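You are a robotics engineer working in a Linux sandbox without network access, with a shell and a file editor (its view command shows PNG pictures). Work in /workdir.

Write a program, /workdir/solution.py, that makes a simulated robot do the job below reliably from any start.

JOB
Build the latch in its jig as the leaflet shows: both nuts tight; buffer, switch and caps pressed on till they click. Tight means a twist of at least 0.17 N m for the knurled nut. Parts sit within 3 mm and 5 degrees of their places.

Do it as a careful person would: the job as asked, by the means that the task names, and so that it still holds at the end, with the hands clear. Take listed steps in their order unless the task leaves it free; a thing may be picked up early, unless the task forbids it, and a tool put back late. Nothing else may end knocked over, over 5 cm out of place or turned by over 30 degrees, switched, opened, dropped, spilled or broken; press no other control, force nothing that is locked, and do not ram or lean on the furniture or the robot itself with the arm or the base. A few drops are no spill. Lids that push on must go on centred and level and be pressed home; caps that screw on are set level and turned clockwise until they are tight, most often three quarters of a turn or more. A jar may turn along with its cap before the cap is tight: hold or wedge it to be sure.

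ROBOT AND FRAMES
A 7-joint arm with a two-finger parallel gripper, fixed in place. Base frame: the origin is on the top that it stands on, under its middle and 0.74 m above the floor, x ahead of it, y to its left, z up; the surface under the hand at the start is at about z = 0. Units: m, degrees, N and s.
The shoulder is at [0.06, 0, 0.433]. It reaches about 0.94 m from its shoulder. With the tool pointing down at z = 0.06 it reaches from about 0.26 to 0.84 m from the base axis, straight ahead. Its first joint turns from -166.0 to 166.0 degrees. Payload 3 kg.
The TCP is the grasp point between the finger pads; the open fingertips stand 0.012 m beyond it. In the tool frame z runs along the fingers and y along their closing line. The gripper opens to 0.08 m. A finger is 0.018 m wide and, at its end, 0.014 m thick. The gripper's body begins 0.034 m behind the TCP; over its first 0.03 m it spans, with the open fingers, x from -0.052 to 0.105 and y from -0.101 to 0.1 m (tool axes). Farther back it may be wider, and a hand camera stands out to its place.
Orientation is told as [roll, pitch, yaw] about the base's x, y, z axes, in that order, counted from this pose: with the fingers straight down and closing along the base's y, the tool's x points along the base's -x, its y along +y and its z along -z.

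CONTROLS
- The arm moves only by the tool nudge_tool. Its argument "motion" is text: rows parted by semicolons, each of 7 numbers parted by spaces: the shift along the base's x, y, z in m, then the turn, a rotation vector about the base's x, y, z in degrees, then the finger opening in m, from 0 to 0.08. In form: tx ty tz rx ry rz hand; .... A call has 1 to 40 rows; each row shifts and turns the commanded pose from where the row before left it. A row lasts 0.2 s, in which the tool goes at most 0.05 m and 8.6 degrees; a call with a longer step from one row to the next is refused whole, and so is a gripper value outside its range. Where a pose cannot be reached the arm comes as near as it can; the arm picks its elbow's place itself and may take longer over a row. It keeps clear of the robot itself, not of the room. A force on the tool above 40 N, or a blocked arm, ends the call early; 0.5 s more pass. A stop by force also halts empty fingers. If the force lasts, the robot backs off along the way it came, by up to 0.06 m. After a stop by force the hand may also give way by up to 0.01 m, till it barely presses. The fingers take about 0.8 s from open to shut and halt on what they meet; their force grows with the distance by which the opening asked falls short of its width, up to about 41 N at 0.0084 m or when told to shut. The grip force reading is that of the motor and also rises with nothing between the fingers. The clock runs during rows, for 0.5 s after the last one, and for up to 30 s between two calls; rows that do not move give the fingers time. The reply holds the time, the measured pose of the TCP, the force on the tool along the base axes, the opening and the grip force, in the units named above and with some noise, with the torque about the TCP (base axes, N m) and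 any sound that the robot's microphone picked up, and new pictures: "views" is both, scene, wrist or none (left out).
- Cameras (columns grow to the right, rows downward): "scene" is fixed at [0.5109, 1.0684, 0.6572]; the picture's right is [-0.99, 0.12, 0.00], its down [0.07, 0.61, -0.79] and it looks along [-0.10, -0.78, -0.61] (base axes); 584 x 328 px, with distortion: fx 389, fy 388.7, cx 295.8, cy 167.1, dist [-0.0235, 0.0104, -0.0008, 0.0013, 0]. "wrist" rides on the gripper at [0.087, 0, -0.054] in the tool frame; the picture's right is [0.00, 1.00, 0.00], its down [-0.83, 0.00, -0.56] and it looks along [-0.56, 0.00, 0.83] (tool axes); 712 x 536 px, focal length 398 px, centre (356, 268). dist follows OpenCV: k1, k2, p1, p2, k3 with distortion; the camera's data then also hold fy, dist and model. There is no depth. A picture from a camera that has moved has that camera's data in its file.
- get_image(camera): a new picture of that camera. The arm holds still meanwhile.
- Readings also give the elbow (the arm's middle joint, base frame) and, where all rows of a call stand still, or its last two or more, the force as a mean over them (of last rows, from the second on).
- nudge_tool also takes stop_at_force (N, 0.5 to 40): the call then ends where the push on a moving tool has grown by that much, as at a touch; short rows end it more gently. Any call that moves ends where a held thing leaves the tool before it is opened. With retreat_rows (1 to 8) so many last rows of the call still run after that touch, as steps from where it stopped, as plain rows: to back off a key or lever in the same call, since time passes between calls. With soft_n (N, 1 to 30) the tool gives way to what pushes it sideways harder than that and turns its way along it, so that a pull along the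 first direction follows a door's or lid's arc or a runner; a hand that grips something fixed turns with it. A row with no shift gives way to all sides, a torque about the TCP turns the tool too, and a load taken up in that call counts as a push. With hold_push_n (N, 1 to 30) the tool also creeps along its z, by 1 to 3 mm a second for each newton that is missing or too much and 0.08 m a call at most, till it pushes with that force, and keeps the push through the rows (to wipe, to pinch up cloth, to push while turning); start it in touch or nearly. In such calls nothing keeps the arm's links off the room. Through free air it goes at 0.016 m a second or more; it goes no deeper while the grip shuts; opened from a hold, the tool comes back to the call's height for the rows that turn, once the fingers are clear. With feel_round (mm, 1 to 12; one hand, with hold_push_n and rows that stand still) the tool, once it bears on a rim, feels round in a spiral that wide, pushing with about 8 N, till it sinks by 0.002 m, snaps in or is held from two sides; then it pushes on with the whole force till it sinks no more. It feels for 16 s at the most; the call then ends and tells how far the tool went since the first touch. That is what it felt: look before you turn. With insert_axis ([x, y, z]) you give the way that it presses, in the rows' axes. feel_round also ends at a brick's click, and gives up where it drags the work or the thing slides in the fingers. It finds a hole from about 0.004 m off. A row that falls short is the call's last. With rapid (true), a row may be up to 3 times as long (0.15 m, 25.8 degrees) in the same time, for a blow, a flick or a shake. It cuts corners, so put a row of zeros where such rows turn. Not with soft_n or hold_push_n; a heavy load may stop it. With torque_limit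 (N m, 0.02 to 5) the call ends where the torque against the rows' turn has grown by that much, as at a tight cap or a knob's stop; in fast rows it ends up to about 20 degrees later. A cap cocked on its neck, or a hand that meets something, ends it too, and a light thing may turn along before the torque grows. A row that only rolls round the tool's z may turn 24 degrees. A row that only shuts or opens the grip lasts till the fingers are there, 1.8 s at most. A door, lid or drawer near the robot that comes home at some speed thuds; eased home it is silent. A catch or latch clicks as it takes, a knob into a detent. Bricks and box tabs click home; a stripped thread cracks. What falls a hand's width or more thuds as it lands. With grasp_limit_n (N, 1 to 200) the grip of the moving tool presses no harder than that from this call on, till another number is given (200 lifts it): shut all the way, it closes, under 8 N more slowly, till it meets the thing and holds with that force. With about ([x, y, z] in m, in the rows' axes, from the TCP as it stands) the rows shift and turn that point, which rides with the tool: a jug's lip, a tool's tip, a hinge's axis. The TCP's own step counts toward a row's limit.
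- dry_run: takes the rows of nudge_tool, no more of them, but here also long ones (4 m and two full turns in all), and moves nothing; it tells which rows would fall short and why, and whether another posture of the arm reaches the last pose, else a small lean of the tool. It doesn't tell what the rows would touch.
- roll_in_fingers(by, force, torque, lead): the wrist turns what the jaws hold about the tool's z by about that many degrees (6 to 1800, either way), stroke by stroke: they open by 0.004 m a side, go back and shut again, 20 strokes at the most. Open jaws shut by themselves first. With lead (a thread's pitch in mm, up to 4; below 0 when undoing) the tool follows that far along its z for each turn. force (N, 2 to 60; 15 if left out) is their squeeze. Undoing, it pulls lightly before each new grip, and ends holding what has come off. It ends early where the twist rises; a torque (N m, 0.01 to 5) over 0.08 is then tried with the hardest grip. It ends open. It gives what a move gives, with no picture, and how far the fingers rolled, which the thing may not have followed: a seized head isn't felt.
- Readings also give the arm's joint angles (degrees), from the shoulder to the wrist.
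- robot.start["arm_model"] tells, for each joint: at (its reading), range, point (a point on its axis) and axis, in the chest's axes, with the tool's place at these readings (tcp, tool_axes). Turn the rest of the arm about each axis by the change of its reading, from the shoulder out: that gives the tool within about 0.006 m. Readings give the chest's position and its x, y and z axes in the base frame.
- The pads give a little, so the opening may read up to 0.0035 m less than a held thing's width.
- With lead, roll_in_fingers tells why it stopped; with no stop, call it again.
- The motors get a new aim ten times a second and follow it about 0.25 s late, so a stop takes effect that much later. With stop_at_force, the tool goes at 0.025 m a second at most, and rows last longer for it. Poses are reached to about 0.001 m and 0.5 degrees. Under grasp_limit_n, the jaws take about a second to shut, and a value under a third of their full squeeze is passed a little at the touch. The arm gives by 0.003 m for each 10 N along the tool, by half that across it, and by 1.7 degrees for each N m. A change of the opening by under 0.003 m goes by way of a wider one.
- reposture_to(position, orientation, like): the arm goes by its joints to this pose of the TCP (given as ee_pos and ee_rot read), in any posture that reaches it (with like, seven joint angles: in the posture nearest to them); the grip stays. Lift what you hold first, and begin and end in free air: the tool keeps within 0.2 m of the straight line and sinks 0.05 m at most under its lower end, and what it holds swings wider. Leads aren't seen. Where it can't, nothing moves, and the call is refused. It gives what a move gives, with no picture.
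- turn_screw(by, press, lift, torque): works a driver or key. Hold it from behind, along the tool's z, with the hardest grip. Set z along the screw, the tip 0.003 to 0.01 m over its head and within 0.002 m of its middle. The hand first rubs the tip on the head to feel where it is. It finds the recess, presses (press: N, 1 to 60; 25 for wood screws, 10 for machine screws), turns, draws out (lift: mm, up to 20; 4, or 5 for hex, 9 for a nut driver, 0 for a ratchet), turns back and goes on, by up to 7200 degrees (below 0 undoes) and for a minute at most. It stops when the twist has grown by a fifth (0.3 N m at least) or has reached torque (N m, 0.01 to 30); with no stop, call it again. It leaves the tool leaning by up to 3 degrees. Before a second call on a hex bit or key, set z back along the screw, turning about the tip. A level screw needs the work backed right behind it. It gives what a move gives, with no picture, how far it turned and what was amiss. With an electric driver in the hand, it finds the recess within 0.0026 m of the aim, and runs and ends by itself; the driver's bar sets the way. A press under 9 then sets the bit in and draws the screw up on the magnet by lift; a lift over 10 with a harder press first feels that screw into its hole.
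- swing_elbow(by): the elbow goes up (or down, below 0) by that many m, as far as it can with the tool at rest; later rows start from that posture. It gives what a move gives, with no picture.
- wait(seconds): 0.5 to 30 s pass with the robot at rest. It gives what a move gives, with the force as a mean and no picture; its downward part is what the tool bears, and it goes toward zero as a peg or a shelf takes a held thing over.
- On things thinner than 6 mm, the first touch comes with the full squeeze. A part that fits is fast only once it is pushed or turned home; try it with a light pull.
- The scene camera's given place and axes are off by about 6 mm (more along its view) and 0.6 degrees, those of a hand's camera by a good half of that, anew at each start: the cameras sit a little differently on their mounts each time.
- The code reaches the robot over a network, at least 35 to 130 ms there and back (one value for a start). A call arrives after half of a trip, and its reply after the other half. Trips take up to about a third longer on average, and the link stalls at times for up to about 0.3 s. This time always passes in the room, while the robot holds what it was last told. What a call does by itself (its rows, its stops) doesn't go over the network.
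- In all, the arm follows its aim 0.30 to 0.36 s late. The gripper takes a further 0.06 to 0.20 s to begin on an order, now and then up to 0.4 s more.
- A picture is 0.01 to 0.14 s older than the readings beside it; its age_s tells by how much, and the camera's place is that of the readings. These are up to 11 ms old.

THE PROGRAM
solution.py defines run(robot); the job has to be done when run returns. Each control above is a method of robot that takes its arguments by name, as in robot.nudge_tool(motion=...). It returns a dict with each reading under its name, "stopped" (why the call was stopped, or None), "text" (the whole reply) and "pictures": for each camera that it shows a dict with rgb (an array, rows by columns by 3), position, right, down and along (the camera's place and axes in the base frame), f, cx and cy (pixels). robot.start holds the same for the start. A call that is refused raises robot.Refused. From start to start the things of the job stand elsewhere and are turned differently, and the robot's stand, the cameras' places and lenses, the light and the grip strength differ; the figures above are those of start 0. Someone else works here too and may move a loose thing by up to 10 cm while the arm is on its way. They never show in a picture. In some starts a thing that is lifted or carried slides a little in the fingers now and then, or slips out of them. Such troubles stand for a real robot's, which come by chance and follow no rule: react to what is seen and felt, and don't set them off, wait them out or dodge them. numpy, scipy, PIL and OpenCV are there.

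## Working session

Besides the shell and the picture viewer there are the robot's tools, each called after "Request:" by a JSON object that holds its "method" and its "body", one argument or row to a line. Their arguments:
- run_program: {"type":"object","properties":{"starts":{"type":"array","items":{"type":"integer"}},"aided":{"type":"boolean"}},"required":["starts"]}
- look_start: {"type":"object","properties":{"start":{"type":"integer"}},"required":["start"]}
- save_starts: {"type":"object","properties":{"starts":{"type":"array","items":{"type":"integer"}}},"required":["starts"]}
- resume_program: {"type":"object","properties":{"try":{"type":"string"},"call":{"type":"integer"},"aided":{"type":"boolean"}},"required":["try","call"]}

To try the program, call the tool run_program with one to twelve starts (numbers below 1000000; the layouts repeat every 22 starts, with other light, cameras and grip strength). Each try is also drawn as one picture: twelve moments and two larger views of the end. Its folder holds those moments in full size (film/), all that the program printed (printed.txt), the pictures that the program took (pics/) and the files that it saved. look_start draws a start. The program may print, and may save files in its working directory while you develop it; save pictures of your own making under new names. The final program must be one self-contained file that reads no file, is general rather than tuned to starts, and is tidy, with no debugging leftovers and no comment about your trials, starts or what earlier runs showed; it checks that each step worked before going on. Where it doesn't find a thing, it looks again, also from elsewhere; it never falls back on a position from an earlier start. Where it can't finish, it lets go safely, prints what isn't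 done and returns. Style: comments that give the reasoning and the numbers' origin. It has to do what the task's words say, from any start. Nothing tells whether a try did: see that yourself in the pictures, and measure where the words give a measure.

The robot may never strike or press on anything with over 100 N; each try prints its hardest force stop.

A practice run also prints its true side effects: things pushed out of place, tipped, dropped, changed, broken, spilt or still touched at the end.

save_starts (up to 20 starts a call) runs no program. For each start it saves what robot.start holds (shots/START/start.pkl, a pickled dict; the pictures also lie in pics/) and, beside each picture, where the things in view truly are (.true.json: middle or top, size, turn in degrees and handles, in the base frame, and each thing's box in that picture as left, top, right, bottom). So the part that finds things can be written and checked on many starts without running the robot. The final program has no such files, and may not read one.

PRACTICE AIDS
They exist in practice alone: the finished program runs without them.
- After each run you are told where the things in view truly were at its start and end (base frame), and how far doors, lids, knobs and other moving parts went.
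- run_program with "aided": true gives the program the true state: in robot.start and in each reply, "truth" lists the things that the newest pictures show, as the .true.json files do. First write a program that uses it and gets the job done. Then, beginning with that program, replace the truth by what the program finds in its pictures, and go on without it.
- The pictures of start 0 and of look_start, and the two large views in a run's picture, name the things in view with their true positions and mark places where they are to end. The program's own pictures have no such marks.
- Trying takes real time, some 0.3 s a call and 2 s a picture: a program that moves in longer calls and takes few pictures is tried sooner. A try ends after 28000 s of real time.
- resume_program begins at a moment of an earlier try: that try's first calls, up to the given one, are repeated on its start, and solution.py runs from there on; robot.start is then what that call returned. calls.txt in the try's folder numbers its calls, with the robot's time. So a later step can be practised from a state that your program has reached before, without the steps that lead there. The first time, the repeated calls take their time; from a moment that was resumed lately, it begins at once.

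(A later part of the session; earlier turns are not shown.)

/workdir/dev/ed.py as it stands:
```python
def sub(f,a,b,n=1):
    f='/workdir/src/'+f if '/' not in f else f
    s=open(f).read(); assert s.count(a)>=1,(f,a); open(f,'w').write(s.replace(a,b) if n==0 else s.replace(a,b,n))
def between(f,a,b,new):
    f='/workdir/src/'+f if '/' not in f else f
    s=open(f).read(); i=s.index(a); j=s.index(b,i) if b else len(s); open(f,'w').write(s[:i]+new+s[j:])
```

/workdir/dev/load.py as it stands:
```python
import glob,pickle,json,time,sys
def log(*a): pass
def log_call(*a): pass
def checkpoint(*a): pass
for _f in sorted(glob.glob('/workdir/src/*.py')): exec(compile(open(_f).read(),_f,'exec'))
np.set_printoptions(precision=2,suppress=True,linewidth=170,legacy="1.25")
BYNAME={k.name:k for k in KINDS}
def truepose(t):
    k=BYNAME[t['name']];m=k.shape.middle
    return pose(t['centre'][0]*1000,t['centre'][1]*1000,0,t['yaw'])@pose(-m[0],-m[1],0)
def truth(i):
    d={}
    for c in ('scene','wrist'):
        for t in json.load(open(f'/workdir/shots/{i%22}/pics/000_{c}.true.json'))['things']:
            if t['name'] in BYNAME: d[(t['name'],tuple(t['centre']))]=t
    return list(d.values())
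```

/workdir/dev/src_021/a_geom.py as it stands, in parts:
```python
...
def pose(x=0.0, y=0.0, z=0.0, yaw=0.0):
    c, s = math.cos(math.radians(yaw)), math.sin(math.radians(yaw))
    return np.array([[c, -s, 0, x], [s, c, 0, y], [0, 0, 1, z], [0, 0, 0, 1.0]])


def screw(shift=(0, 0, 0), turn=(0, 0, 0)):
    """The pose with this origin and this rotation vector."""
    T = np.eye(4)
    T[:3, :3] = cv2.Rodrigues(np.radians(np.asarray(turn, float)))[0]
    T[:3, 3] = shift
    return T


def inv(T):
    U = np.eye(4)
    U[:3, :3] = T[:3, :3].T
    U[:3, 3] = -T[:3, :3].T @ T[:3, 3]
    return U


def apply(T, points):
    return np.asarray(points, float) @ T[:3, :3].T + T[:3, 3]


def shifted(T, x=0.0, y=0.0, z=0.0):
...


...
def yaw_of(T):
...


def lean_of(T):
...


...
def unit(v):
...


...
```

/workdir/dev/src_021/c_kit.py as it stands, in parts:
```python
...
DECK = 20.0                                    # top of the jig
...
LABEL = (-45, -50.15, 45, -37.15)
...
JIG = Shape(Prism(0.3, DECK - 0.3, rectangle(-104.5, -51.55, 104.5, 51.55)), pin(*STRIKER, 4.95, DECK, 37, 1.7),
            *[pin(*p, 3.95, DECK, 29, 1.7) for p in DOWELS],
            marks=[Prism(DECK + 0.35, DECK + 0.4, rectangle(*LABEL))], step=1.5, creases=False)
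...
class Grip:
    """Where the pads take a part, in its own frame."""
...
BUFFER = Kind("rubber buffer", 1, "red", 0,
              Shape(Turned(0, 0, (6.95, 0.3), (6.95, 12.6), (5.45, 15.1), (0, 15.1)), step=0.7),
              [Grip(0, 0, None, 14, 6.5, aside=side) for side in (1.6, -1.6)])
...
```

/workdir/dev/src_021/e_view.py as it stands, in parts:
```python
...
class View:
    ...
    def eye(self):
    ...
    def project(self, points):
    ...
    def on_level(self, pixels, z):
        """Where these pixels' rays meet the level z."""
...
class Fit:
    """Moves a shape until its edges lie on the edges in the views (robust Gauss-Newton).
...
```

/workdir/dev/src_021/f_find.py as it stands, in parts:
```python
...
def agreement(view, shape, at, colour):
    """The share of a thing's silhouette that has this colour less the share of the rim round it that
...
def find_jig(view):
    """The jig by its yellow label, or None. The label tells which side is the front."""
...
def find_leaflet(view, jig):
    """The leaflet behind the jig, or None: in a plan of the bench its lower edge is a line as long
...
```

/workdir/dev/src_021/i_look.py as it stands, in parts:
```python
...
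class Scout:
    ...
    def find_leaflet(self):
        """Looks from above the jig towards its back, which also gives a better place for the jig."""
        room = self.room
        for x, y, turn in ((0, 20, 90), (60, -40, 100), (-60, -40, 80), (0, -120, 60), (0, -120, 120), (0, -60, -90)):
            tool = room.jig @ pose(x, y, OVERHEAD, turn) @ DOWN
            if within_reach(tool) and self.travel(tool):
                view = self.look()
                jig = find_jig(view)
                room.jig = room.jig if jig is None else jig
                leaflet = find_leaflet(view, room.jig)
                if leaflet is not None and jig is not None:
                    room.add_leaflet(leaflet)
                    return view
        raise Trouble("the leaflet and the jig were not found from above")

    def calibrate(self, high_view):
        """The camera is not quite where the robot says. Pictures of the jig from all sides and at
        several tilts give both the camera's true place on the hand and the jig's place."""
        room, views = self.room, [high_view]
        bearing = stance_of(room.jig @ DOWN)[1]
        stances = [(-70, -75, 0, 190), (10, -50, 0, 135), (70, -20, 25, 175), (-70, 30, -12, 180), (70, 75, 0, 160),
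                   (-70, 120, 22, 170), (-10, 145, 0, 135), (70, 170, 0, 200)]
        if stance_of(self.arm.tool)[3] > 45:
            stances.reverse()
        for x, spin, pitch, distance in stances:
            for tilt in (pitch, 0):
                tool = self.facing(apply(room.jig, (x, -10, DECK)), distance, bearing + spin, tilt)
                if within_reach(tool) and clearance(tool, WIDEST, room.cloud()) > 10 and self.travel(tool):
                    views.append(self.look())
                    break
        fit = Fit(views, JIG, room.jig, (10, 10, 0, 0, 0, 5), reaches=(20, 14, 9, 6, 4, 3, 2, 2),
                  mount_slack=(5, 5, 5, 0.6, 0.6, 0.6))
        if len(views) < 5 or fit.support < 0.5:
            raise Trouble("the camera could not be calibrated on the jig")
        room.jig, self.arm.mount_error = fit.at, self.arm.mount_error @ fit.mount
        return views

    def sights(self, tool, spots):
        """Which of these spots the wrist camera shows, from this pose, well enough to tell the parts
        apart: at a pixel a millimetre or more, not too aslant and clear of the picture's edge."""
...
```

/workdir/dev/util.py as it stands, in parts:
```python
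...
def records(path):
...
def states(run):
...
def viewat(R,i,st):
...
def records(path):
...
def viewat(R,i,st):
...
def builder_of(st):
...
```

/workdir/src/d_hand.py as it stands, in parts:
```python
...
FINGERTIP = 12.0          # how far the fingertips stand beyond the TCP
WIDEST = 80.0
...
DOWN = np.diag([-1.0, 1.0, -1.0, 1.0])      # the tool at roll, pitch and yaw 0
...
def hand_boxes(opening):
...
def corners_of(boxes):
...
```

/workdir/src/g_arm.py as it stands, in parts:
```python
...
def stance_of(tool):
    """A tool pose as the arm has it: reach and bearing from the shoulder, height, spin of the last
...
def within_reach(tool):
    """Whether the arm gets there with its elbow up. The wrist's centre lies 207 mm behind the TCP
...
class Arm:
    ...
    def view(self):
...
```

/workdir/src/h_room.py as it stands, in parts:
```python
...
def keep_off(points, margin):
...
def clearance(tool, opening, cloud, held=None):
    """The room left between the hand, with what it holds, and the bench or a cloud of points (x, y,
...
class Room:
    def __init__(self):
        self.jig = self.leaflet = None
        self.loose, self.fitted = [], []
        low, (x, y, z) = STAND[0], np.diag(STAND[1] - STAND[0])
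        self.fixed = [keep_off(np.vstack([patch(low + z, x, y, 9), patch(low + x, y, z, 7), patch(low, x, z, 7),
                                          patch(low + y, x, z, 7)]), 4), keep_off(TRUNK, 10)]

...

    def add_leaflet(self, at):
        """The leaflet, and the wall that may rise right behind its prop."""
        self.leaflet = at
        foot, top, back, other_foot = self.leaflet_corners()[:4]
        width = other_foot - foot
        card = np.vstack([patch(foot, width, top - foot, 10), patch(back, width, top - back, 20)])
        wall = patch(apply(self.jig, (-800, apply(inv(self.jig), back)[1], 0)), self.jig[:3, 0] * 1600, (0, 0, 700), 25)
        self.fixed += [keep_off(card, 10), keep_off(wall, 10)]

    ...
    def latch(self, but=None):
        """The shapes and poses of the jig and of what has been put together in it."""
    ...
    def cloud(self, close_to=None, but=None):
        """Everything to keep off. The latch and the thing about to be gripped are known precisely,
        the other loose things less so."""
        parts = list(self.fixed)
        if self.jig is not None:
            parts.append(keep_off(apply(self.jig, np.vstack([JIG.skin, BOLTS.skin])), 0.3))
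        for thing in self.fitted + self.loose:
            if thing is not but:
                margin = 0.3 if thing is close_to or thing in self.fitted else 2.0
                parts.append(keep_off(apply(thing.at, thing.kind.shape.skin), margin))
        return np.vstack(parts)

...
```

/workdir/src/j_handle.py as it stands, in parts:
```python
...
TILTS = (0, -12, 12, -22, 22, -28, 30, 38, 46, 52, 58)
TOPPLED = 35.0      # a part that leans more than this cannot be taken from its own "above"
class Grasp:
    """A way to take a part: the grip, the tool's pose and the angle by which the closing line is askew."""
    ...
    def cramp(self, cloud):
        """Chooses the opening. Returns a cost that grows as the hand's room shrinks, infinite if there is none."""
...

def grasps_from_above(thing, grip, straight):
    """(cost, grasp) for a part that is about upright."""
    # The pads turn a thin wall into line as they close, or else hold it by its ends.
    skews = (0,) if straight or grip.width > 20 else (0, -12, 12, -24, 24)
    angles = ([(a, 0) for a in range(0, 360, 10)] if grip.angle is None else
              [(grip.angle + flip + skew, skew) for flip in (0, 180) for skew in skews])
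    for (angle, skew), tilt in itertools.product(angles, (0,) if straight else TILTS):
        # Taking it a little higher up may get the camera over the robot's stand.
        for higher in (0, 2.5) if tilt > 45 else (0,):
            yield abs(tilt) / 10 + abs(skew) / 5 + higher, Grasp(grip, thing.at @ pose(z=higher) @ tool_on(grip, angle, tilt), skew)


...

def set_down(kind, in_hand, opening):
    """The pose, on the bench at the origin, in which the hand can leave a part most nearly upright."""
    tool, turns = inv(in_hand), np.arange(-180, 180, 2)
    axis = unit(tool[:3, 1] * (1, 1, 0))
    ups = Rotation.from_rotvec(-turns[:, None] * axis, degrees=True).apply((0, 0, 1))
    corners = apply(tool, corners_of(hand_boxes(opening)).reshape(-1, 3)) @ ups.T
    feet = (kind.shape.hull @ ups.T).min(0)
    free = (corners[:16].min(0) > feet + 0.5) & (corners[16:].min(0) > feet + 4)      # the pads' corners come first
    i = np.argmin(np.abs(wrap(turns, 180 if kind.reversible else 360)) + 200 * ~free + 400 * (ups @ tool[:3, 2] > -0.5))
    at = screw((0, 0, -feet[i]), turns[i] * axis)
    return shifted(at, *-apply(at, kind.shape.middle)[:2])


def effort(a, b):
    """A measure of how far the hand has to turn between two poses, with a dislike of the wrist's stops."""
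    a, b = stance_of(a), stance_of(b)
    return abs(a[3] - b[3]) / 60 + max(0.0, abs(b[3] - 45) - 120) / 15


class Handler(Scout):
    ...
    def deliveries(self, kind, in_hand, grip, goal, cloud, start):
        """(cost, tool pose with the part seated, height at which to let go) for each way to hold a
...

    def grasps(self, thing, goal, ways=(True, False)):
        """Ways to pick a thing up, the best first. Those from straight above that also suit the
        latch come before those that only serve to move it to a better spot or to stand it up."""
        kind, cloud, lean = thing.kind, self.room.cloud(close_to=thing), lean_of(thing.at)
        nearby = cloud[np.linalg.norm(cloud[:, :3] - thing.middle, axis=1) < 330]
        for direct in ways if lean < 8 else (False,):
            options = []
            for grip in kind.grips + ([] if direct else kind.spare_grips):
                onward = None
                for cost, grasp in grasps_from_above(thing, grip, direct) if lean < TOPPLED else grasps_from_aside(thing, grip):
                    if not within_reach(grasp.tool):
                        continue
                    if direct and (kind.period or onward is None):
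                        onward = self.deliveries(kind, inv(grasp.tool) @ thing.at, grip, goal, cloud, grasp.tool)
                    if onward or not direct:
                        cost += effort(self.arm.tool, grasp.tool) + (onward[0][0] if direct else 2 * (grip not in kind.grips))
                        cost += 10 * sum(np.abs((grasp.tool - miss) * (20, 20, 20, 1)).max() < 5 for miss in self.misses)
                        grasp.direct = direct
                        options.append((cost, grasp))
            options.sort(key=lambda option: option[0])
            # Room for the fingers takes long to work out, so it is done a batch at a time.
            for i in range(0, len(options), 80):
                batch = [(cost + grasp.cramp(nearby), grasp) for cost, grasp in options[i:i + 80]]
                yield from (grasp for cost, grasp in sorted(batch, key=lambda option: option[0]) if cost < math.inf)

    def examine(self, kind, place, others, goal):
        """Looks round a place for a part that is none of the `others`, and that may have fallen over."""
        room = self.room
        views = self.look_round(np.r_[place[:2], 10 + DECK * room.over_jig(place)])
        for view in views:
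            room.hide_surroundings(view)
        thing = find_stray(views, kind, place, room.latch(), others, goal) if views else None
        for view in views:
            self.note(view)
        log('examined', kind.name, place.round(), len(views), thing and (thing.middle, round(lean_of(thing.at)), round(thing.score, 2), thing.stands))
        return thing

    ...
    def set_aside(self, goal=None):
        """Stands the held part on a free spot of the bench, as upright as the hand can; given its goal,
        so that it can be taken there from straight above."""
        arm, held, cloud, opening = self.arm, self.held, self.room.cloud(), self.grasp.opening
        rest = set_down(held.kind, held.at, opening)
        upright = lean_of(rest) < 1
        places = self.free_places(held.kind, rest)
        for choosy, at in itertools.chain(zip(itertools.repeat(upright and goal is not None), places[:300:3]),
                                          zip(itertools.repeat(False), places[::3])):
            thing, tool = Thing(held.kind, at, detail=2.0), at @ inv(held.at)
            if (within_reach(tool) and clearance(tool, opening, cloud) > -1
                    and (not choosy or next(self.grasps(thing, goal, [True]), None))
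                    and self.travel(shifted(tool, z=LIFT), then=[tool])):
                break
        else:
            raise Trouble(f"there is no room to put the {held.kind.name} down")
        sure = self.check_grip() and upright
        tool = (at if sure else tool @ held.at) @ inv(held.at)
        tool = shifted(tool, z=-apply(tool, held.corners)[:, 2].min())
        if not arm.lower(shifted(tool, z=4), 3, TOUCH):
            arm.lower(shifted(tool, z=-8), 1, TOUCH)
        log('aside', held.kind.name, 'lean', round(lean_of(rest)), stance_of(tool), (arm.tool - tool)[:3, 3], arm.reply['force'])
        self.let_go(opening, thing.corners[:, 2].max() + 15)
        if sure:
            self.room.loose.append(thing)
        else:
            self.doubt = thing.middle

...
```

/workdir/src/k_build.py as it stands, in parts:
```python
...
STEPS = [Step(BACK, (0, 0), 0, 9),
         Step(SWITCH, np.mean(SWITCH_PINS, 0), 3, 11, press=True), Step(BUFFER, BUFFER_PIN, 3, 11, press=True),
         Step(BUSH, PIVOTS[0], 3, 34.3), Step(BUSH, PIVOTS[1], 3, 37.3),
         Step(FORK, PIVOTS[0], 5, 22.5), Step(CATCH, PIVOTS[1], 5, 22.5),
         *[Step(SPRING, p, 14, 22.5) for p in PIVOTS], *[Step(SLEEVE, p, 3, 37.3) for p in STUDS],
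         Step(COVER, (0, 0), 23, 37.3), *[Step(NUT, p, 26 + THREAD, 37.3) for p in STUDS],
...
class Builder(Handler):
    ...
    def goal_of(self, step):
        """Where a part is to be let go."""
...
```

View /workdir/pics/r3.png

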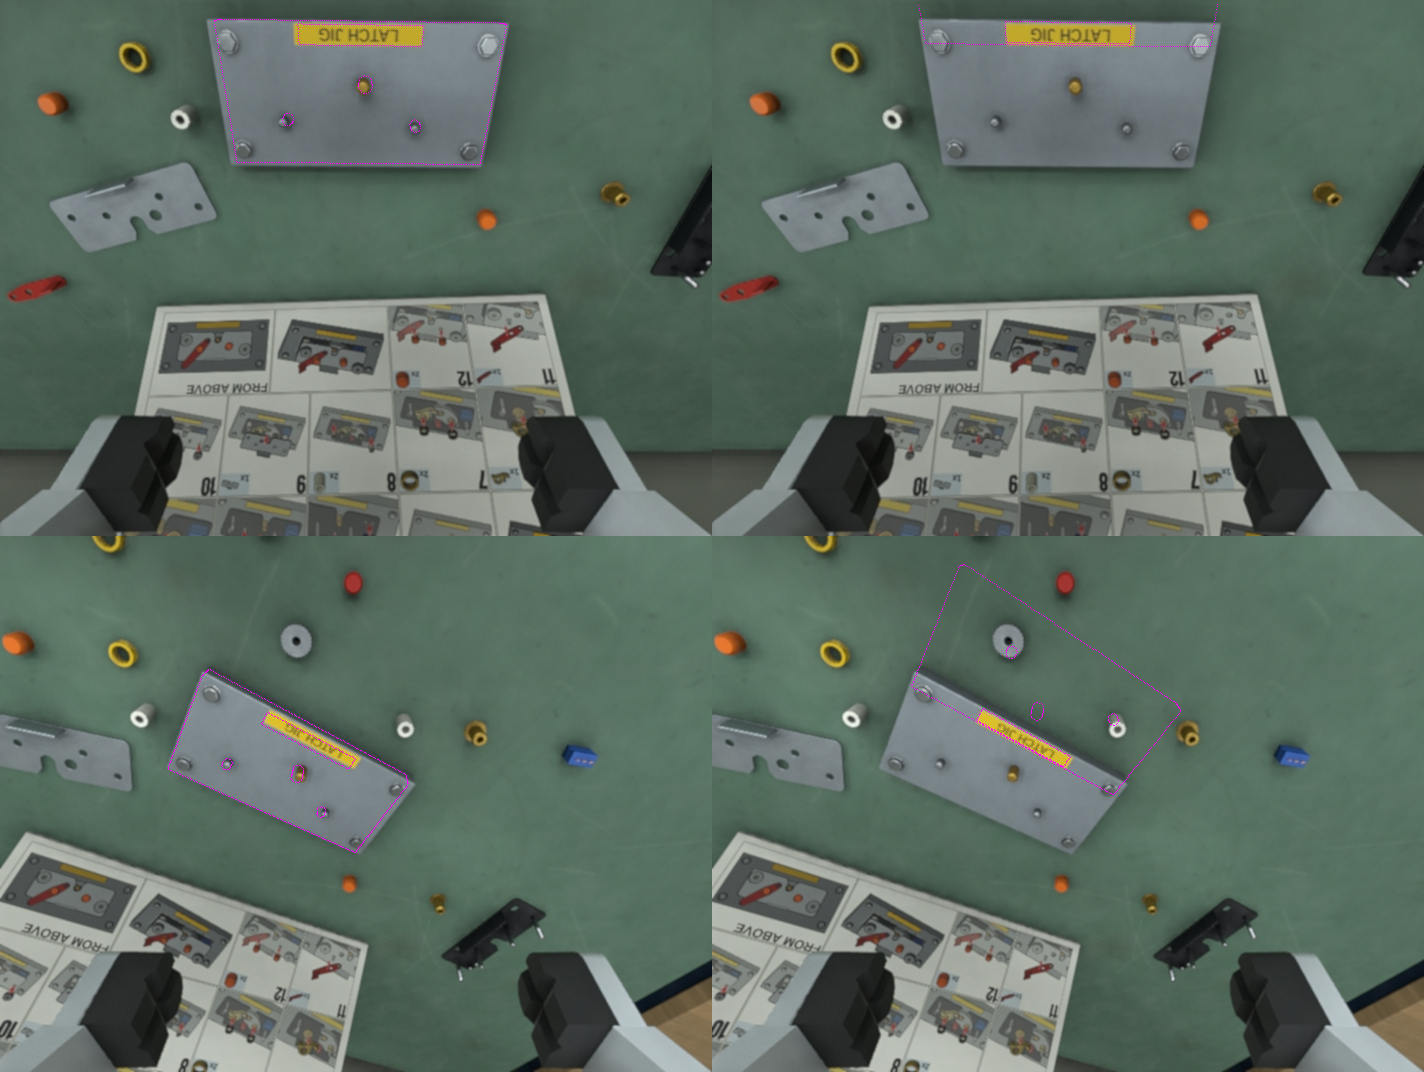

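```bash
cd /workdir && export OMP_NUM_THREADS=1 && for r in runs/029_*; do echo $r; grep -h "^\[[0-9]*\] jig\|TROUBLE\|MISSED\|pop\|twists\|examined\|centred\|placed pawl\|placed release\|placed fork\|pressed again" $r/log.txt | cut -c1-210 | head -24; done; cat > /tmp/u7.py <<'E'
exec(open('/workdir/dev/util.py').read())
import os
for run in sorted(glob.glob('runs/02[019]_*')):
    if not os.path.exists(run+'/states.pkl'): continue
    R=records(run);S=states(run[5:]);jig=S[0][2]['jig']
    for i,(n,kw,r) in enumerate(R):
        if isinstance(r,dict) and r.get('stopped') and 'left the tool' in r['stopped']:
            st=[s for m,t,s in S if m<=i][-1]
            print(run,i,STEPS[min(st['done']+1,16)].kind.name,'/',STEPS[st['done']].kind.name,apply(inv(jig),np.array(r['ee_pos'])*1000).round(),r['stopped'][:17],len(kw.get('motion','').split(';')))
E
python3 /tmp/u7.py
```

```text
runs/029_start44
[31] jig [481.15 296.93   0.  ] -135.087829370473 [ 1.06 -0.66  5.68] [ 0.16 -0.41  0.01]
[144] placed forked claw [-0.46  0.07] 2.57 like 0.62 311.6
[158] placed pawl [-0.63  0.19] 0.13 like 0.75 344.2
[343]    twists 0.293 40.8 [7, 9, 10, 6, 14, 16, 14, 18, 20, 23, 20, 22, 33, 26, 29]
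[355] TROUBLE a part slipped out of the fingers [388.3   3.5  49.6] 0.0
[363] examined knurled nut [387.   4.  49.] 3 (array([390.38,   3.98,   7.45]), 0, 0.73, True)
[468]    twists 0.29 41.0 [7, 9, 4, 10, 9, 10, 9, 10, 1, 9, 11, 13, 13, 22, 18, 19, 19, 20, 30, 27, 30]
[500] placed release lever [0.09 0.93] 0.06 like 0.75 971.9
runs/029_start45
[25] jig [280.03 400.26   0.  ] -89.9023691993227 [-2.58 -0.47  4.76] [-0.35  0.01  0.18]
[151] TROUBLE a part slipped out of the fingers [ 27.  477.1  44.2] 0.0
[159] examined forked claw [ 27. 477.  44.] 3 (array([ 38.55, 479.56,   4.4 ]), 0, 0.7, True)
[173] placed forked claw [-0.57 -0.37] 2.01 like 0.6 387.7
[187] placed pawl [-0.04 -0.26] -0.34 like 0.66 418.8
[273] centred [-0.31 -0.34  0.33] [2.1, -3.1, 9.4]
[378]    twists 0.287 38.0 [6, 5, 2, 11, 16, 9, 12, 17, 12, 15, 21, 11, 12, 20, 22, 25, 26, 28, 32]
[480]    twists 0.297 38.0 [10, -1, 6, 7, 13, 20, 19, 15, 19, 24, 27, 29, 33]
[511] placed release lever [-0.04  0.06] 1.06 like 0.72 1060.8
runs/029_start46
runs/029_start48
[33] jig [500.12 280.17   0.  ] 0.024928449185158602 [-1.11  0.36  7.05] [ 0.09 -0.22  0.01]
[47] centred [ 0.14  0.25 -0.36] [-0.1, 1.2, 0.9]
[128] placed forked claw [0.04 0.47] -2.21 like 0.76 271.5
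[143] placed pawl [-0.51  0.23] -0.48 like 0.76 301.9
[329]    twists 0.277 39.0 [10, 13, 14, 15, 13, 19, 17, 24, 26, 25, 28, 30]
[434]    twists 0.277 38.7 [10, 10, 12, 15, 13, 13, 23, 23, 24, 19, 21, 17, 11, 11, 6, 14, 23, 30, 30]
[466] placed release lever [ 0.11 -0.  ] 0.28 like 0.79 927.0
runs/029_start50
[27] jig [481.   84.7   0. ] -134.99156877769664 [-3.9  -1.25  7.11] [ 0.12  0.49 -0.03]
[42] centred [-0.29 -0.15 -0.23] [-0.1, -0.6, 0.0]
[73] TROUBLE a part slipped out of the fingers [492.   77.9  56.5] 0.2
[82] examined rubber buffer [492.  78.  57.] 3 (array([481.48,  80.23,  30.88]), 90, 0.84, False)
[82] TROUBLE the rubber buffer cannot be reached [488.9  77.2 135.7] 79.69999999999999
[85] TROUBLE the rubber buffer cannot be reached [488.9  77.2 135.8] 79.69999999999999
[88] TROUBLE the rubber buffer cannot be reached [488.9  77.2 135.8] 79.69999999999999
[91] TROUBLE the rubber buffer cannot be reached [488.9  77.2 135.8] 79.69999999999999
[94] TROUBLE the rubber buffer cannot be reached [488.9  77.2 135.8] 79.69999999999999
[97] TROUBLE the rubber buffer cannot be reached [488.9  77.2 135.8] 79.69999999999999
[100] TROUBLE the rubber buffer cannot be reached [488.9  77.2 135.8] 79.69999999999999
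runs/029_start53
[22] jig [551.56 155.1    0.  ] -134.997907529961 [-2.56  0.8  -2.74] [-0.09 -0.01 -0.5 ]
[127] placed forked claw [-0.22  0.11] 2.51 like 0.62 274.4
[155] placed pawl [-0.08  0.45] -0.45 like 0.75 337.1
[241] centred [ 0.44 -0.22  0.4 ] [4.8, 3.1, 1.8]
[345]    twists 0.29 42.1 [6, 8, 10, 9, 11, 13, 18, 14, 14, 20, 22, 26, 22, 27, 28, 32]
[448]    twists 0.3 41.9 [12, 12, 13, 13, 13, 18, 22, 24, 21, 25, 26, 27, 23, 28, 39]
[480] placed release lever [-0.11 -0.69] 0.59 like 0.75 972.3
runs/029_start54
[24] jig [551.54 155.66   0.  ] -135.01970100011224 [-1.87 -2.44 -0.13] [ 0.15 -0.06  0.21]
[32] examined back plate [744. 217.  19.] 3 (array([745.23, 216.8 ,  18.6 ]), 0, 0.68, True)
[46] centred [-0.26  0.81 -0.04] [0.6, 1.2, -2.4]
[130] centred [-1.08  0.51 -1.8 ] [0.3, 0.5, 0.9]
[133] placed forked claw [-0.51 -1.42] 2.02 like 0.65 302.6
[147] placed pawl [-0.37 -0.27] -0.05 like 0.69 333.7
[181] examined coil spring [484. -25.   4.] 3 (array([483.49, -23.77,   4.35]), 0, 0.82, True)
[338]    twists 0.303 42.0 [12, 10, 12, 10, 14, 9, 14, 18, 19, 21, 21, 26, 26, 27, 38]
[349] examined knurled nut [ 576. -123.    8.] 2 (array([573.26, -96.03,  17.49]), 60, 0.58, False)
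[353] examined knurled nut [282. -48.   8.] 2 (array([285.13, -55.56,   7.45]), 0, 0.81, True)
[459]    twists 0.273 41.8 [4, 7, 7, 5, 12, 12, 18, 13, 15, 20, 15, 25, 21, 36]
[490] centred [ 0.13  0.47 -0.01] [0.4, 1.1, 0.4]
[493] placed release lever [ 0.12 -0.04] 0.22 like 0.7 1017.5
runs/029_start55
[34] jig [279.87 400.22   0.  ] -89.83498778684675 [ 4.12 -0.9  -6.65] [ 0.31  0.   -0.42]
[48] centred [-0.48 -0.37  0.15] [-0.4, 1.5, -2.9]
[122] TROUBLE the forked claw does not sit in the fingers as it should [272.  414.3  84.1] 58.0
[137] examined forked claw [ 30. 477.   4.] 3 (array([ 27.38, 476.48,   4.4 ]), 0, 0.72, True)
[151] centred [-0.35  1.49 -2.59] [-0.7, -4.6, 12.8]
[154] placed forked claw [ 0.01 -1.25] 1.45 like 0.59 369.4
[183] centred [-0.17 -0.02  0.29] [-1.3, 1.2, -1.7]
[186] placed pawl [0.17 0.44] -0.73 like 0.67 436.1
[275] centred [-0.1  -0.42  0.73] [-4.2, 3.7, 3.2]
[372]    twists 0.307 41.7 [10, 12, 13, 18, 19, 23, 25, 22, 28, 30, 34]
[473]    twists 0.283 42.5 [9, 4, 11, 10, 11, 14, 18, 16, 19, 19, 28, 30, 23, 24, 38]
[485] TROUBLE a part slipped out of the fingers [383.9 105.2  64.8] 0.2
[493] examined release lever [383. 104.  64.] 3 (array([353.49,  26.56,  10.25]), 0, 0.76, True)
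[509] centred [-0.2   0.73  0.63] [-4.7, -2.6, 4.2]
[512] placed release lever [-0.3   0.11] 1.04 like 0.74 1079.2
runs/020_start1 111 flanged bush / flanged bush [-52.  -2.  91.] stopped in row 15 18
runs/020_start25 130 pawl / forked claw [175. -10.  91.] stopped in row 10 19
runs/020_start40 214 forked claw / flanged bush [ -98. -171.   56.] stopped in row 8: 8
runs/020_start41 50 rubber buffer / sensor switch [-160.  -57.   68.] stopped in row 8: 13
runs/020_start41 153 pawl / forked claw [   1. -145.   57.] stopped in row 2: 7
runs/020_start43 142 flanged bush / flanged bush [ -44. -126.   14.] stopped in row 3: 3
runs/020_start7 48 sensor switch / back plate [-369.  -21.   57.] stopped in row 1: 14
runs/021_start25 268 knurled nut / cover plate [   2. -141.   48.] stopped in row 1: 32
runs/021_start40 1765 push cap / release lever [  97. -250.   48.] stopped in row 1: 31
runs/021_start41 209 cover plate / spacer sleeve [   0. -114.   53.] stopped in row 1: 1
runs/021_start43 174 pawl / forked claw [ -54. -119.   45.] stopped in row 3: 3
runs/021_start43 205 pawl / forked claw [ -84. -100.   90.] stopped in row 8: 22
runs/029_start44 355 release lever / knurled nut [273. 142.  50.] stopped in row 1: 11
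runs/029_start45 151 pawl / forked claw [ -77. -253.   45.] stopped in row 4: 4
runs/029_start50 73 flanged bush / rubber buffer [-3. 13. 57.] stopped in row 13 13
runs/029_start55 485 push cap / release lever [295. 103.  65.] stopped in row 11 22
```

```bash
cd /workdir && export OMP_NUM_THREADS=1 && cat > /tmp/e2.py <<'E'
exec(open('/workdir/dev/ed.py').read())
between('f_find.py','        spread, axes = np.linalg.eigh','def find_leaflet','''        variances, axes = np.linalg.eigh(np.cov(points.T))
        width, length = np.sqrt(12 * np.abs(variances))
        if not (60 < length < 120 and width < 35 and 250 < np.linalg.norm(middle) < 850):
            continue
        for way in (axes[:, 1], -axes[:, 1]):
            at = pose(*middle, 0, math.degrees(math.atan2(way[1], way[0]))) @ pose(0, -(LABEL[1] + LABEL[3]) / 2)
            scale = view.scale(at[:3, 3])
            # Its height is left free too, as the camera may be 15 mm nearer or farther than it is said to be.
            reaches = [max(2, round(r * scale)) for r in (10, 8, 5, 3, 2, 1)]
            at = Fit([view], JIG, at, (10, 10, 6, 0, 0, 20), reaches=reaches).at
            score = agreement(view, JIG, at, view.colours["grey"] | view.colours["brass"])[0]
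            if score > best_score:
                best, best_score = pose(*view.on_level(view.project(at[:3, 3]), 0), yaw_of(at)), score
    return best


''')
E
python3 /tmp/e2.py && cat > /tmp/u8.py <<'E'
exec(open('/workdir/dev/util.py').read())
rng=np.random.default_rng(int(sys.argv[1]))
for run in sorted(glob.glob('runs/029_*')+glob.glob('runs/021_*'))[int(sys.argv[1])::2]:
    if run.endswith('46'): continue
    R=records(run);S=states(run[5:]);n,_,st=S[0]
    idx=[i for i in range(1,n) if isinstance(R[i][2],dict) and (R[i][2].get('pictures') or {}).get('wrist')]
    V=[viewat(R,i,st) for i in idx]
    cal=[v for v in V if np.linalg.norm((v.on_level(v.centre,DECK)-st['jig'][:3,3])[:2])<85 and v.eye[2]<260][:8]
    high=V[0];true=[v.camera.copy() for v in [high]+cal];out=[]
    for trial in range(4):
        err=screw(rng.normal(0,4,3)*(1,1,0)+(0,0,(15,-15,19,-19)[trial]),rng.normal(0,0.5,3))
        for v,c in zip([high]+cal,true): v.camera=c@err
        j=find_jig(high)
        if j is None: out.append('nojig');continue
        lf=find_leaflet(high,j)
        fit=eval(sys.argv[2])
        res=err@fit.mount
        out.append(f"j{np.linalg.norm((j-st['jig'])[:3,3]):.0f} l{'-' if lf is None else round(np.linalg.norm((lf-st['leaflet'])[:3,3]))} m{np.linalg.norm(res[:3,3]):.1f} J{np.linalg.norm((fit.at-st['jig'])[:3,3]):.1f} s{fit.support:.2f}")
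    print(run,len(cal),' | '.join(out),flush=True)
E
F="Fit([high]+cal, JIG, j, (10, 10, 0, 0, 0, 5), reaches=(20, 14, 9, 6, 4, 3, 2, 2), mount_slack=(5, 5, 5, 0.6, 0.6, 0.6))"
(python3 /tmp/u8.py 0 "$F" > /tmp/o0 2>&1 & python3 /tmp/u8.py 1 "$F" > /tmp/o1 2>&1; wait); cat /tmp/o0 /tmp/o1; python3 /tmp/u5.py | head -9
```

```text
runs/021_start25 8 j5 l8 m0.2 J0.1 s0.85 | j4 l19 m0.5 J0.1 s0.55 | j14 l12 m6.7 J6.1 s0.36 | j8 l18 m0.2 J0.1 s0.85
runs/021_start33 8 j10 l2 m0.0 J0.0 s0.74 | j9 l14 m0.0 J0.0 s0.83 | j5 l16 m0.0 J0.0 s0.83 | j13 l25 m0.0 J0.0 s0.83
runs/021_start38 7 j16 l19 m8.8 J9.4 s0.27 | j11 l7 m0.1 J0.0 s0.66 | j4 l15 m0.0 J0.0 s0.79 | j9 l32 m19.8 J5.3 s0.24
runs/021_start41 8 j9 l5 m0.0 J0.0 s0.77 | j5 l32 m14.4 J2.9 s0.27 | j8 l12 m0.0 J0.0 s0.78 | j1 l14 m5.2 J0.8 s0.41
runs/029_start44 8 j9 l6 m0.3 J0.1 s0.85 | j7 l31 m0.3 J0.1 s0.85 | j12 l18 m0.3 J0.1 s0.85 | j15 l11 m7.0 J0.6 s0.40
runs/029_start50 8 j14 l10 m8.3 J8.3 s0.27 | j9 l5 m0.2 J0.0 s0.84 | j12 l3 m9.8 J7.5 s0.41 | j9 l5 m0.1 J0.1 s0.77
runs/029_start54 8 j5 l8 m0.0 J0.0 s0.79 | j5 l7 m0.0 J0.0 s0.79 | j14 l5 m5.4 J10.1 s0.18 | j9 l8 m4.3 J0.3 s0.44
runs/021_start31 8 j14 l12 m5.4 J8.5 s0.30 | j5 l16 m0.0 J0.0 s0.82 | j7 l2 m0.1 J0.0 s0.81 | j8 l12 m15.0 J1.2 s0.27
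runs/021_start35 8 j9 l16 m14.5 J8.1 s0.22 | j20 l18 m10.8 J7.9 s0.32 | j6 l14 m0.0 J0.0 s0.82 | j11 l11 m0.0 J0.0 s0.82
runs/021_start40 8 j12 l14 m6.6 J7.0 s0.35 | j10 l9 m0.1 J0.0 s0.87 | j12 l10 m7.8 J6.4 s0.31 | j7 l32 m0.1 J0.0 s0.87
runs/021_start43 8 j9 l5 m0.0 J0.0 s0.80 | j11 l15 m0.0 J0.0 s0.80 | j12 l16 m11.3 J4.1 s0.27 | j7 l31 m0.0 J0.0 s0.80
runs/029_start45 8 j6 l10 m0.0 J0.0 s0.79 | j7 l29 m0.0 J0.0 s0.79 | j11 l1 m6.3 J6.5 s0.25 | j10 l1 m0.1 J0.0 s0.76
runs/029_start48 8 j11 l28 m13.3 J7.2 s0.26 | j6 l13 m0.1 J0.0 s0.86 | j12 l5 m11.8 J9.3 s0.24 | j16 l15 m1.4 J1.2 s0.49
runs/029_start53 8 j4 l4 m0.0 J0.0 s0.77 | j7 l11 m0.0 J0.0 s0.77 | j9 l3 m0.0 J0.0 s0.77 | j10 l9 m0.0 J0.0 s0.77
runs/029_start55 8 j6 l7 m0.0 J0.0 s0.81 | j3 l18 m0.0 J0.0 s0.80 | j3 l27 m0.0 J0.0 s0.81 | j9 l16 m0.0 J0.0 s0.81
3 [-0.24 -0.14  4.53] [479.02 225.04   0.  ] [[ -0.67   0.74   0.   619.92]
 [ -0.74  -0.67   0.    60.42]
 [  0.     0.     1.     0.  ]
 [  0.     0.     0.     1.  ]]
5 [-0.24 -0.15  4.51] [481.46 224.27   0.  ] [[ -0.67   0.74   0.   626.41]
 [ -0.74  -0.67   0.    61.15]
 [  0.     0.     1.     0.  ]
 [  0.     0.     0.     1.  ]]
10 [-0.25 -0.15  4.61] [482.18 220.49   0.  ] [[ -0.67   0.74   0.   631.22]
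```

```bash
cd /workdir && export OMP_NUM_THREADS=1 && F="Fit([high]+cal, JIG, j, (10, 10, 0, 0, 0, 5), reaches=(40, 40, 30, 30, 20, 20, 14, 9, 6, 4, 3, 2, 2), mount_slack=(5, 5, 8, 0.6, 0.6, 0.6))"
time (python3 /tmp/u8.py 0 "$F" > /tmp/o0 2>&1 & python3 /tmp/u8.py 1 "$F" > /tmp/o1 2>&1; wait); cat /tmp/o0 /tmp/o1
```

```text
runs/021_start25 8 j5 l8 m0.2 J0.1 s0.85 | j4 l19 m0.2 J0.1 s0.85 | j14 l12 m0.2 J0.1 s0.86 | j8 l18 m0.2 J0.1 s0.85
runs/021_start33 8 j10 l2 m0.0 J0.0 s0.83 | j9 l14 m0.0 J0.0 s0.83 | j5 l16 m0.0 J0.0 s0.83 | j13 l25 m0.0 J0.0 s0.83
runs/021_start38 7 j16 l19 m0.0 J0.0 s0.79 | j11 l7 m0.0 J0.0 s0.79 | j4 l15 m0.0 J0.0 s0.79 | j9 l32 m0.0 J0.0 s0.79
runs/021_start41 8 j9 l5 m0.0 J0.0 s0.77 | j5 l32 m0.0 J0.0 s0.77 | j8 l12 m0.0 J0.0 s0.77 | j1 l14 m0.0 J0.0 s0.78
runs/029_start44 8 j9 l6 m0.3 J0.1 s0.85 | j7 l31 m0.3 J0.1 s0.85 | j12 l18 m0.3 J0.1 s0.85 | j15 l11 m0.3 J0.1 s0.85
runs/029_start50 8 j14 l10 m0.2 J0.0 s0.84 | j9 l5 m0.2 J0.0 s0.84 | j12 l3 m0.2 J0.0 s0.84 | j9 l5 m0.2 J0.0 s0.84
runs/029_start54 8 j5 l8 m0.0 J0.0 s0.79 | j5 l7 m0.0 J0.0 s0.79 | j14 l5 m0.0 J0.0 s0.79 | j9 l8 m0.0 J0.0 s0.79
runs/021_start31 8 j14 l12 m0.1 J0.0 s0.81 | j5 l16 m0.1 J0.0 s0.82 | j7 l2 m0.1 J0.0 s0.81 | j8 l12 m0.1 J0.0 s0.81
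runs/021_start35 8 j9 l16 m0.0 J0.0 s0.82 | j20 l18 m0.0 J0.0 s0.82 | j6 l14 m0.0 J0.0 s0.82 | j11 l11 m0.0 J0.0 s0.82
runs/021_start40 8 j12 l14 m0.1 J0.0 s0.87 | j10 l9 m0.0 J0.0 s0.87 | j12 l10 m0.0 J0.0 s0.87 | j7 l32 m0.0 J0.0 s0.87
runs/021_start43 8 j9 l5 m0.0 J0.0 s0.80 | j11 l15 m0.0 J0.0 s0.80 | j12 l16 m0.0 J0.0 s0.80 | j7 l31 m0.0 J0.0 s0.80
runs/029_start45 8 j6 l10 m0.0 J0.0 s0.79 | j7 l29 m0.0 J0.0 s0.79 | j11 l1 m0.0 J0.0 s0.79 | j10 l1 m0.0 J0.0 s0.79
runs/029_start48 8 j11 l28 m0.1 J0.0 s0.86 | j6 l13 m0.1 J0.0 s0.86 | j12 l5 m0.1 J0.0 s0.86 | j16 l15 m0.1 J0.0 s0.86
runs/029_start53 8 j4 l4 m0.0 J0.0 s0.77 | j7 l11 m0.0 J0.0 s0.77 | j9 l3 m0.0 J0.0 s0.77 | j10 l9 m0.0 J0.0 s0.77
runs/029_start55 8 j6 l7 m0.0 J0.0 s0.81 | j3 l18 m0.0 J0.0 s0.81 | j3 l27 m0.0 J0.0 s0.81 | j9 l16 m0.0 J0.0 s0.81
real	1m7.954s
user	1m54.013s
sys	0m1.829s
```

```bash
cd /workdir && export OMP_NUM_THREADS=1 && cat > /tmp/e3.py <<'E'
exec(open('/workdir/dev/ed.py').read())
sub('i_look.py','''reaches=(20, 14, 9, 6, 4, 3, 2, 2),
                  mount_slack=(5, 5, 5, 0.6, 0.6, 0.6))''','''reaches=(40, 40, 30, 30, 20, 20, 14, 9, 6, 4, 3, 2, 2),
                  mount_slack=(5, 5, 8, 0.6, 0.6, 0.6))''')
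sub('i_look.py','''self.arm.mount_error @ fit.mount
''','''self.arm.mount_error @ fit.mount
        leaflet = find_leaflet(high_view, room.jig)
        if leaflet is not None:
            room.place_leaflet(leaflet)
''')
sub('i_look.py','room.add_leaflet(leaflet)','room.place_leaflet(leaflet)')
sub('h_room.py','def add_leaflet','def place_leaflet')
sub('h_room.py','self.fixed += [keep_off(card, 10), keep_off(wall, 10)]','self.backdrop = [keep_off(card, 10), keep_off(wall, 10)]')
sub('h_room.py','self.loose, self.fitted = [], []','self.loose, self.fitted, self.backdrop = [], [], []')
sub('h_room.py','parts = list(self.fixed)','parts = self.fixed + self.backdrop')
for f in ('dev/rec.py','dev/util.py'): sub('/workdir/'+f,'add_leaflet','place_leaflet',0)
between('j_handle.py','def set_down','def effort','''def grasps_anyhow(thing):
    """(cost, grasp) for pinching a part between any two spots that face each other, merely to get it
    out of a tight place."""
    shape, points = thing.kind.shape, apply(thing.at, thing.kind.shape.points)
    for yaw, tilt in itertools.product(range(0, 360, 10), TILTS[:5]):
        frame = pose(*thing.middle, yaw) @ screw(turn=(0, tilt, 0)) @ DOWN
        local = apply(inv(frame), points)
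        for x, depth in itertools.product(np.linspace(-0.7, 0.7, 7) * shape.size, (4, 6.5, 9, 12, 15)):
            tip = local[:, 2].min() + depth
            inset = np.minimum(9 - np.abs(local[:, 0] - x), tip - local[:, 2])        # from the pads' edges
            if not (inset > 2).any():
                continue
            padded, core = local[inset > 0], local[inset > 2]
            width = np.ptp(padded[:, 1])
            a, b = (core[side * core[:, 1] > (side * core[:, 1]).max() - 0.3].mean(0) for side in (1, -1))
            # A part that gets wider towards the pads' edges, or is pinched askew, would be squeezed out.
            askew, middle = np.linalg.norm((a - b)[::2]) / max(width, 1), (a + b) / 2
            if 2 < width < WIDEST - 10 and a[1] - b[1] > width - 1.2 and askew < 0.4:
                place = apply(inv(thing.at) @ frame, middle)
                grasp = Grasp(Grip(*place[:2], None, width, place[2]), frame @ pose(x, middle[1], tip - FINGERTIP))
                yield abs(tilt) / 10 + 8 * askew + np.linalg.norm(middle[::2]) / 4 + abs(x) / 4 + 12 / depth, grasp


def set_down(kind, in_hand, opening):
    """The pose, on the bench at the origin, in which the hand can leave a part most nearly upright."""
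    tool, turns = inv(in_hand), np.arange(-180, 180, 2)[:, None]
    closing, fingers = tool[:3, 1], tool[:3, 2]
    # Directions in the part that could point up: about its own axis, or with the closing line level.
    ups = np.vstack([Rotation.from_rotvec(turns * axis, degrees=True).apply(up)
                     for axis, up in ((unit(closing * (1, 1, 0)), (0, 0, 1)), (closing, -fingers))])
    corners = apply(tool, corners_of(hand_boxes(opening)).reshape(-1, 3)) @ ups.T
    feet = (kind.shape.hull @ ups.T).min(0)
    # The pads' corners come first. If they reach below the part, it is let fall that last bit.
    gaps = np.maximum(np.maximum(feet + 0.5 - corners[:16].min(0), feet + 4 - corners[16:].min(0)), 0)
    leans = np.degrees(np.arccos(np.clip(np.abs(ups[:, 2]) if kind.reversible else ups[:, 2], -1, 1)))
    i = np.argmin(leans + 3 * ups @ fingers + 200 * (gaps > 0) + 10 * gaps
                  + 1000 * ((ups @ fingers > -0.5) | (np.abs(ups @ closing) > 0.6)))
    at = screw((0, 0, gaps[i] - feet[i]), unit(np.cross(ups[i], (0, 0, 1)) + (1e-9, 0, 0)) * math.degrees(math.acos(np.clip(ups[i, 2], -1, 1))))
    return shifted(at, *-apply(at, kind.shape.middle)[:2])


''')
between('j_handle.py','    def grasps(self','    def examine','''    def ranked(self, options, cloud):
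        """Those of the (cost, grasp) for which the hand has room, the best first."""
        options = [(cost + effort(self.arm.tool, grasp.tool)
                    + 10 * sum(np.abs((grasp.tool - miss) * (20, 20, 20, 1)).max() < 5 for miss in self.misses), grasp)
                   for cost, grasp in options if within_reach(grasp.tool)]
        options.sort(key=lambda option: option[0])
        # Room for the fingers takes long to work out, so it is done a batch at a time.
        for i in range(0, len(options), 80):
            batch = [(cost + grasp.cramp(cloud), grasp) for cost, grasp in options[i:i + 80]]
            yield from (grasp for cost, grasp in sorted(batch, key=lambda option: option[0]) if cost < math.inf)

    def direct_grasps(self, thing, goal, cloud):
        """(cost, grasp) for the grasps from straight above with which a part can go into the latch."""
        for grip in thing.kind.grips:
            onward = None
            for cost, grasp in grasps_from_above(thing, grip, straight=True):
                if within_reach(grasp.tool):
                    if thing.kind.period or onward is None:
                        onward = self.deliveries(thing.kind, inv(grasp.tool) @ thing.at, grip, goal, cloud, grasp.tool)
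                    if onward:
                        grasp.direct = True
                        yield cost + onward[0][0], grasp

    def grasps(self, thing, goal, only_direct=False):
        """Ways to pick a thing up, the best first. After the direct ones come those that serve to
        move it to a better spot or to stand it up, and last those that merely get it out."""
        kind, cloud, lean = thing.kind, self.room.cloud(close_to=thing), lean_of(thing.at)
        nearby = cloud[np.linalg.norm(cloud[:, :3] - thing.middle, axis=1) < 330]
        if lean < 8:
            yield from self.ranked(self.direct_grasps(thing, goal, cloud), nearby)
        if not only_direct:
            yield from self.ranked(((cost + 2 * (grip not in kind.grips), grasp) for grip in kind.grips + kind.spare_grips
                                    for cost, grasp in (grasps_from_above if lean < TOPPLED else grasps_from_aside)(thing, grip)), nearby)
            yield from self.ranked(grasps_anyhow(thing), nearby)

''')
sub('j_handle.py','def grasps_from_above(thing, grip, straight):','def grasps_from_above(thing, grip, straight=False):')
sub('j_handle.py','self.grasps(thing, goal, [True])','self.grasps(thing, goal, only_direct=True)')
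E
python3 /tmp/e3.py && cat > /tmp/u9.py <<'E'
exec(open('/workdir/dev/util.py').read())
n,_,st=[s for s in states('029_start50') if s[0]==82][-1]
b=builder_of(st);t=[t for t in b.room.loose if t.kind is BUFFER][0];plate=b.room.fitted[0].at
print(apply(inv(plate),t.middle),(inv(plate)@t.at)[:3,2])
goal=b.goal_of(STEPS[2]);t0=time.time()
G=list(grasps_anyhow(t));print(len(G),time.time()-t0)
for g in itertools.islice(b.grasps(t,goal),8):
    L=inv(plate)@g.tool;rest=set_down(BUFFER,inv(g.tool)@t.at,g.opening)
    print(round(time.time()-t0,1),L[:3,3],L[:3,1],L[:3,2],round(g.grip.width,1),round(g.opening,1),round(clearance(g.tool,g.opening,b.room.cloud(close_to=t)),1),round(lean_of(rest)),rest[2,3].round(1),stance_of(pose(400)@rest@inv(t.at)@g.tool)[2:])
E
python3 /tmp/u9.py
```

```text
[ 2.91  3.47 10.88] [ 0.47 -0.88 -0.  ]
3240 0.6459784507751465
57.6 [ 2.45  3.69 23.33] [ 0.9  -0.43 -0.  ] [ 0.  0. -1.] 19.2 27.2 0.4 73 6.5 [ 19.54 136.96  20.48  21.92]
59.7 [-0.12 -0.19 17.83] [ 0.82 -0.58 -0.  ] [ 0.  0. -1.] 18.8 26.8 0.2 78 6.7 [ 16.64 127.8   22.12  17.16]
59.7 [ 2.63  3.67 23.33] [ 0.82 -0.58 -0.  ] [ 0.  0. -1.] 18.7 22.7 0.2 72 6.4 [ 20.51 105.36   3.48  17.66]
61.7 [ 1.26  1.74 23.33] [ 0.82 -0.58 -0.  ] [ 0.  0. -1.] 18.7 26.7 0.2 72 6.4 [ 20.84 104.99   3.59  17.64]
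62.7 [-0.14 -0.18 20.83] [ 0.82 -0.58 -0.  ] [ 0.  0. -1.] 18.8 26.8 0.3 77 6.7 [ 19.37 129.51  23.15  19.08]
63.8 [ 1.01  1.54 23.47] [ 0.82 -0.58 -0.  ] [ 0.12  0.17 -0.98] 18.7 26.7 0.5 70 6.3 [ 21.04 106.83  -7.73  16.29]
64.8 [-0.11 -0.2  23.33] [ 0.82 -0.58 -0.  ] [ 0.  0. -1.] 18.7 26.7 0.9 72 6.4 [ 21.17 104.6    3.71  17.61]
65.8 [ 0.84  1.19 19.3 ] [ 0.82 -0.58 -0.  ] [-0.12 -0.17 -0.98] 18.8 26.8 0.3 83 6.8 [ 16.74 118.63  24.58  13.42]
```

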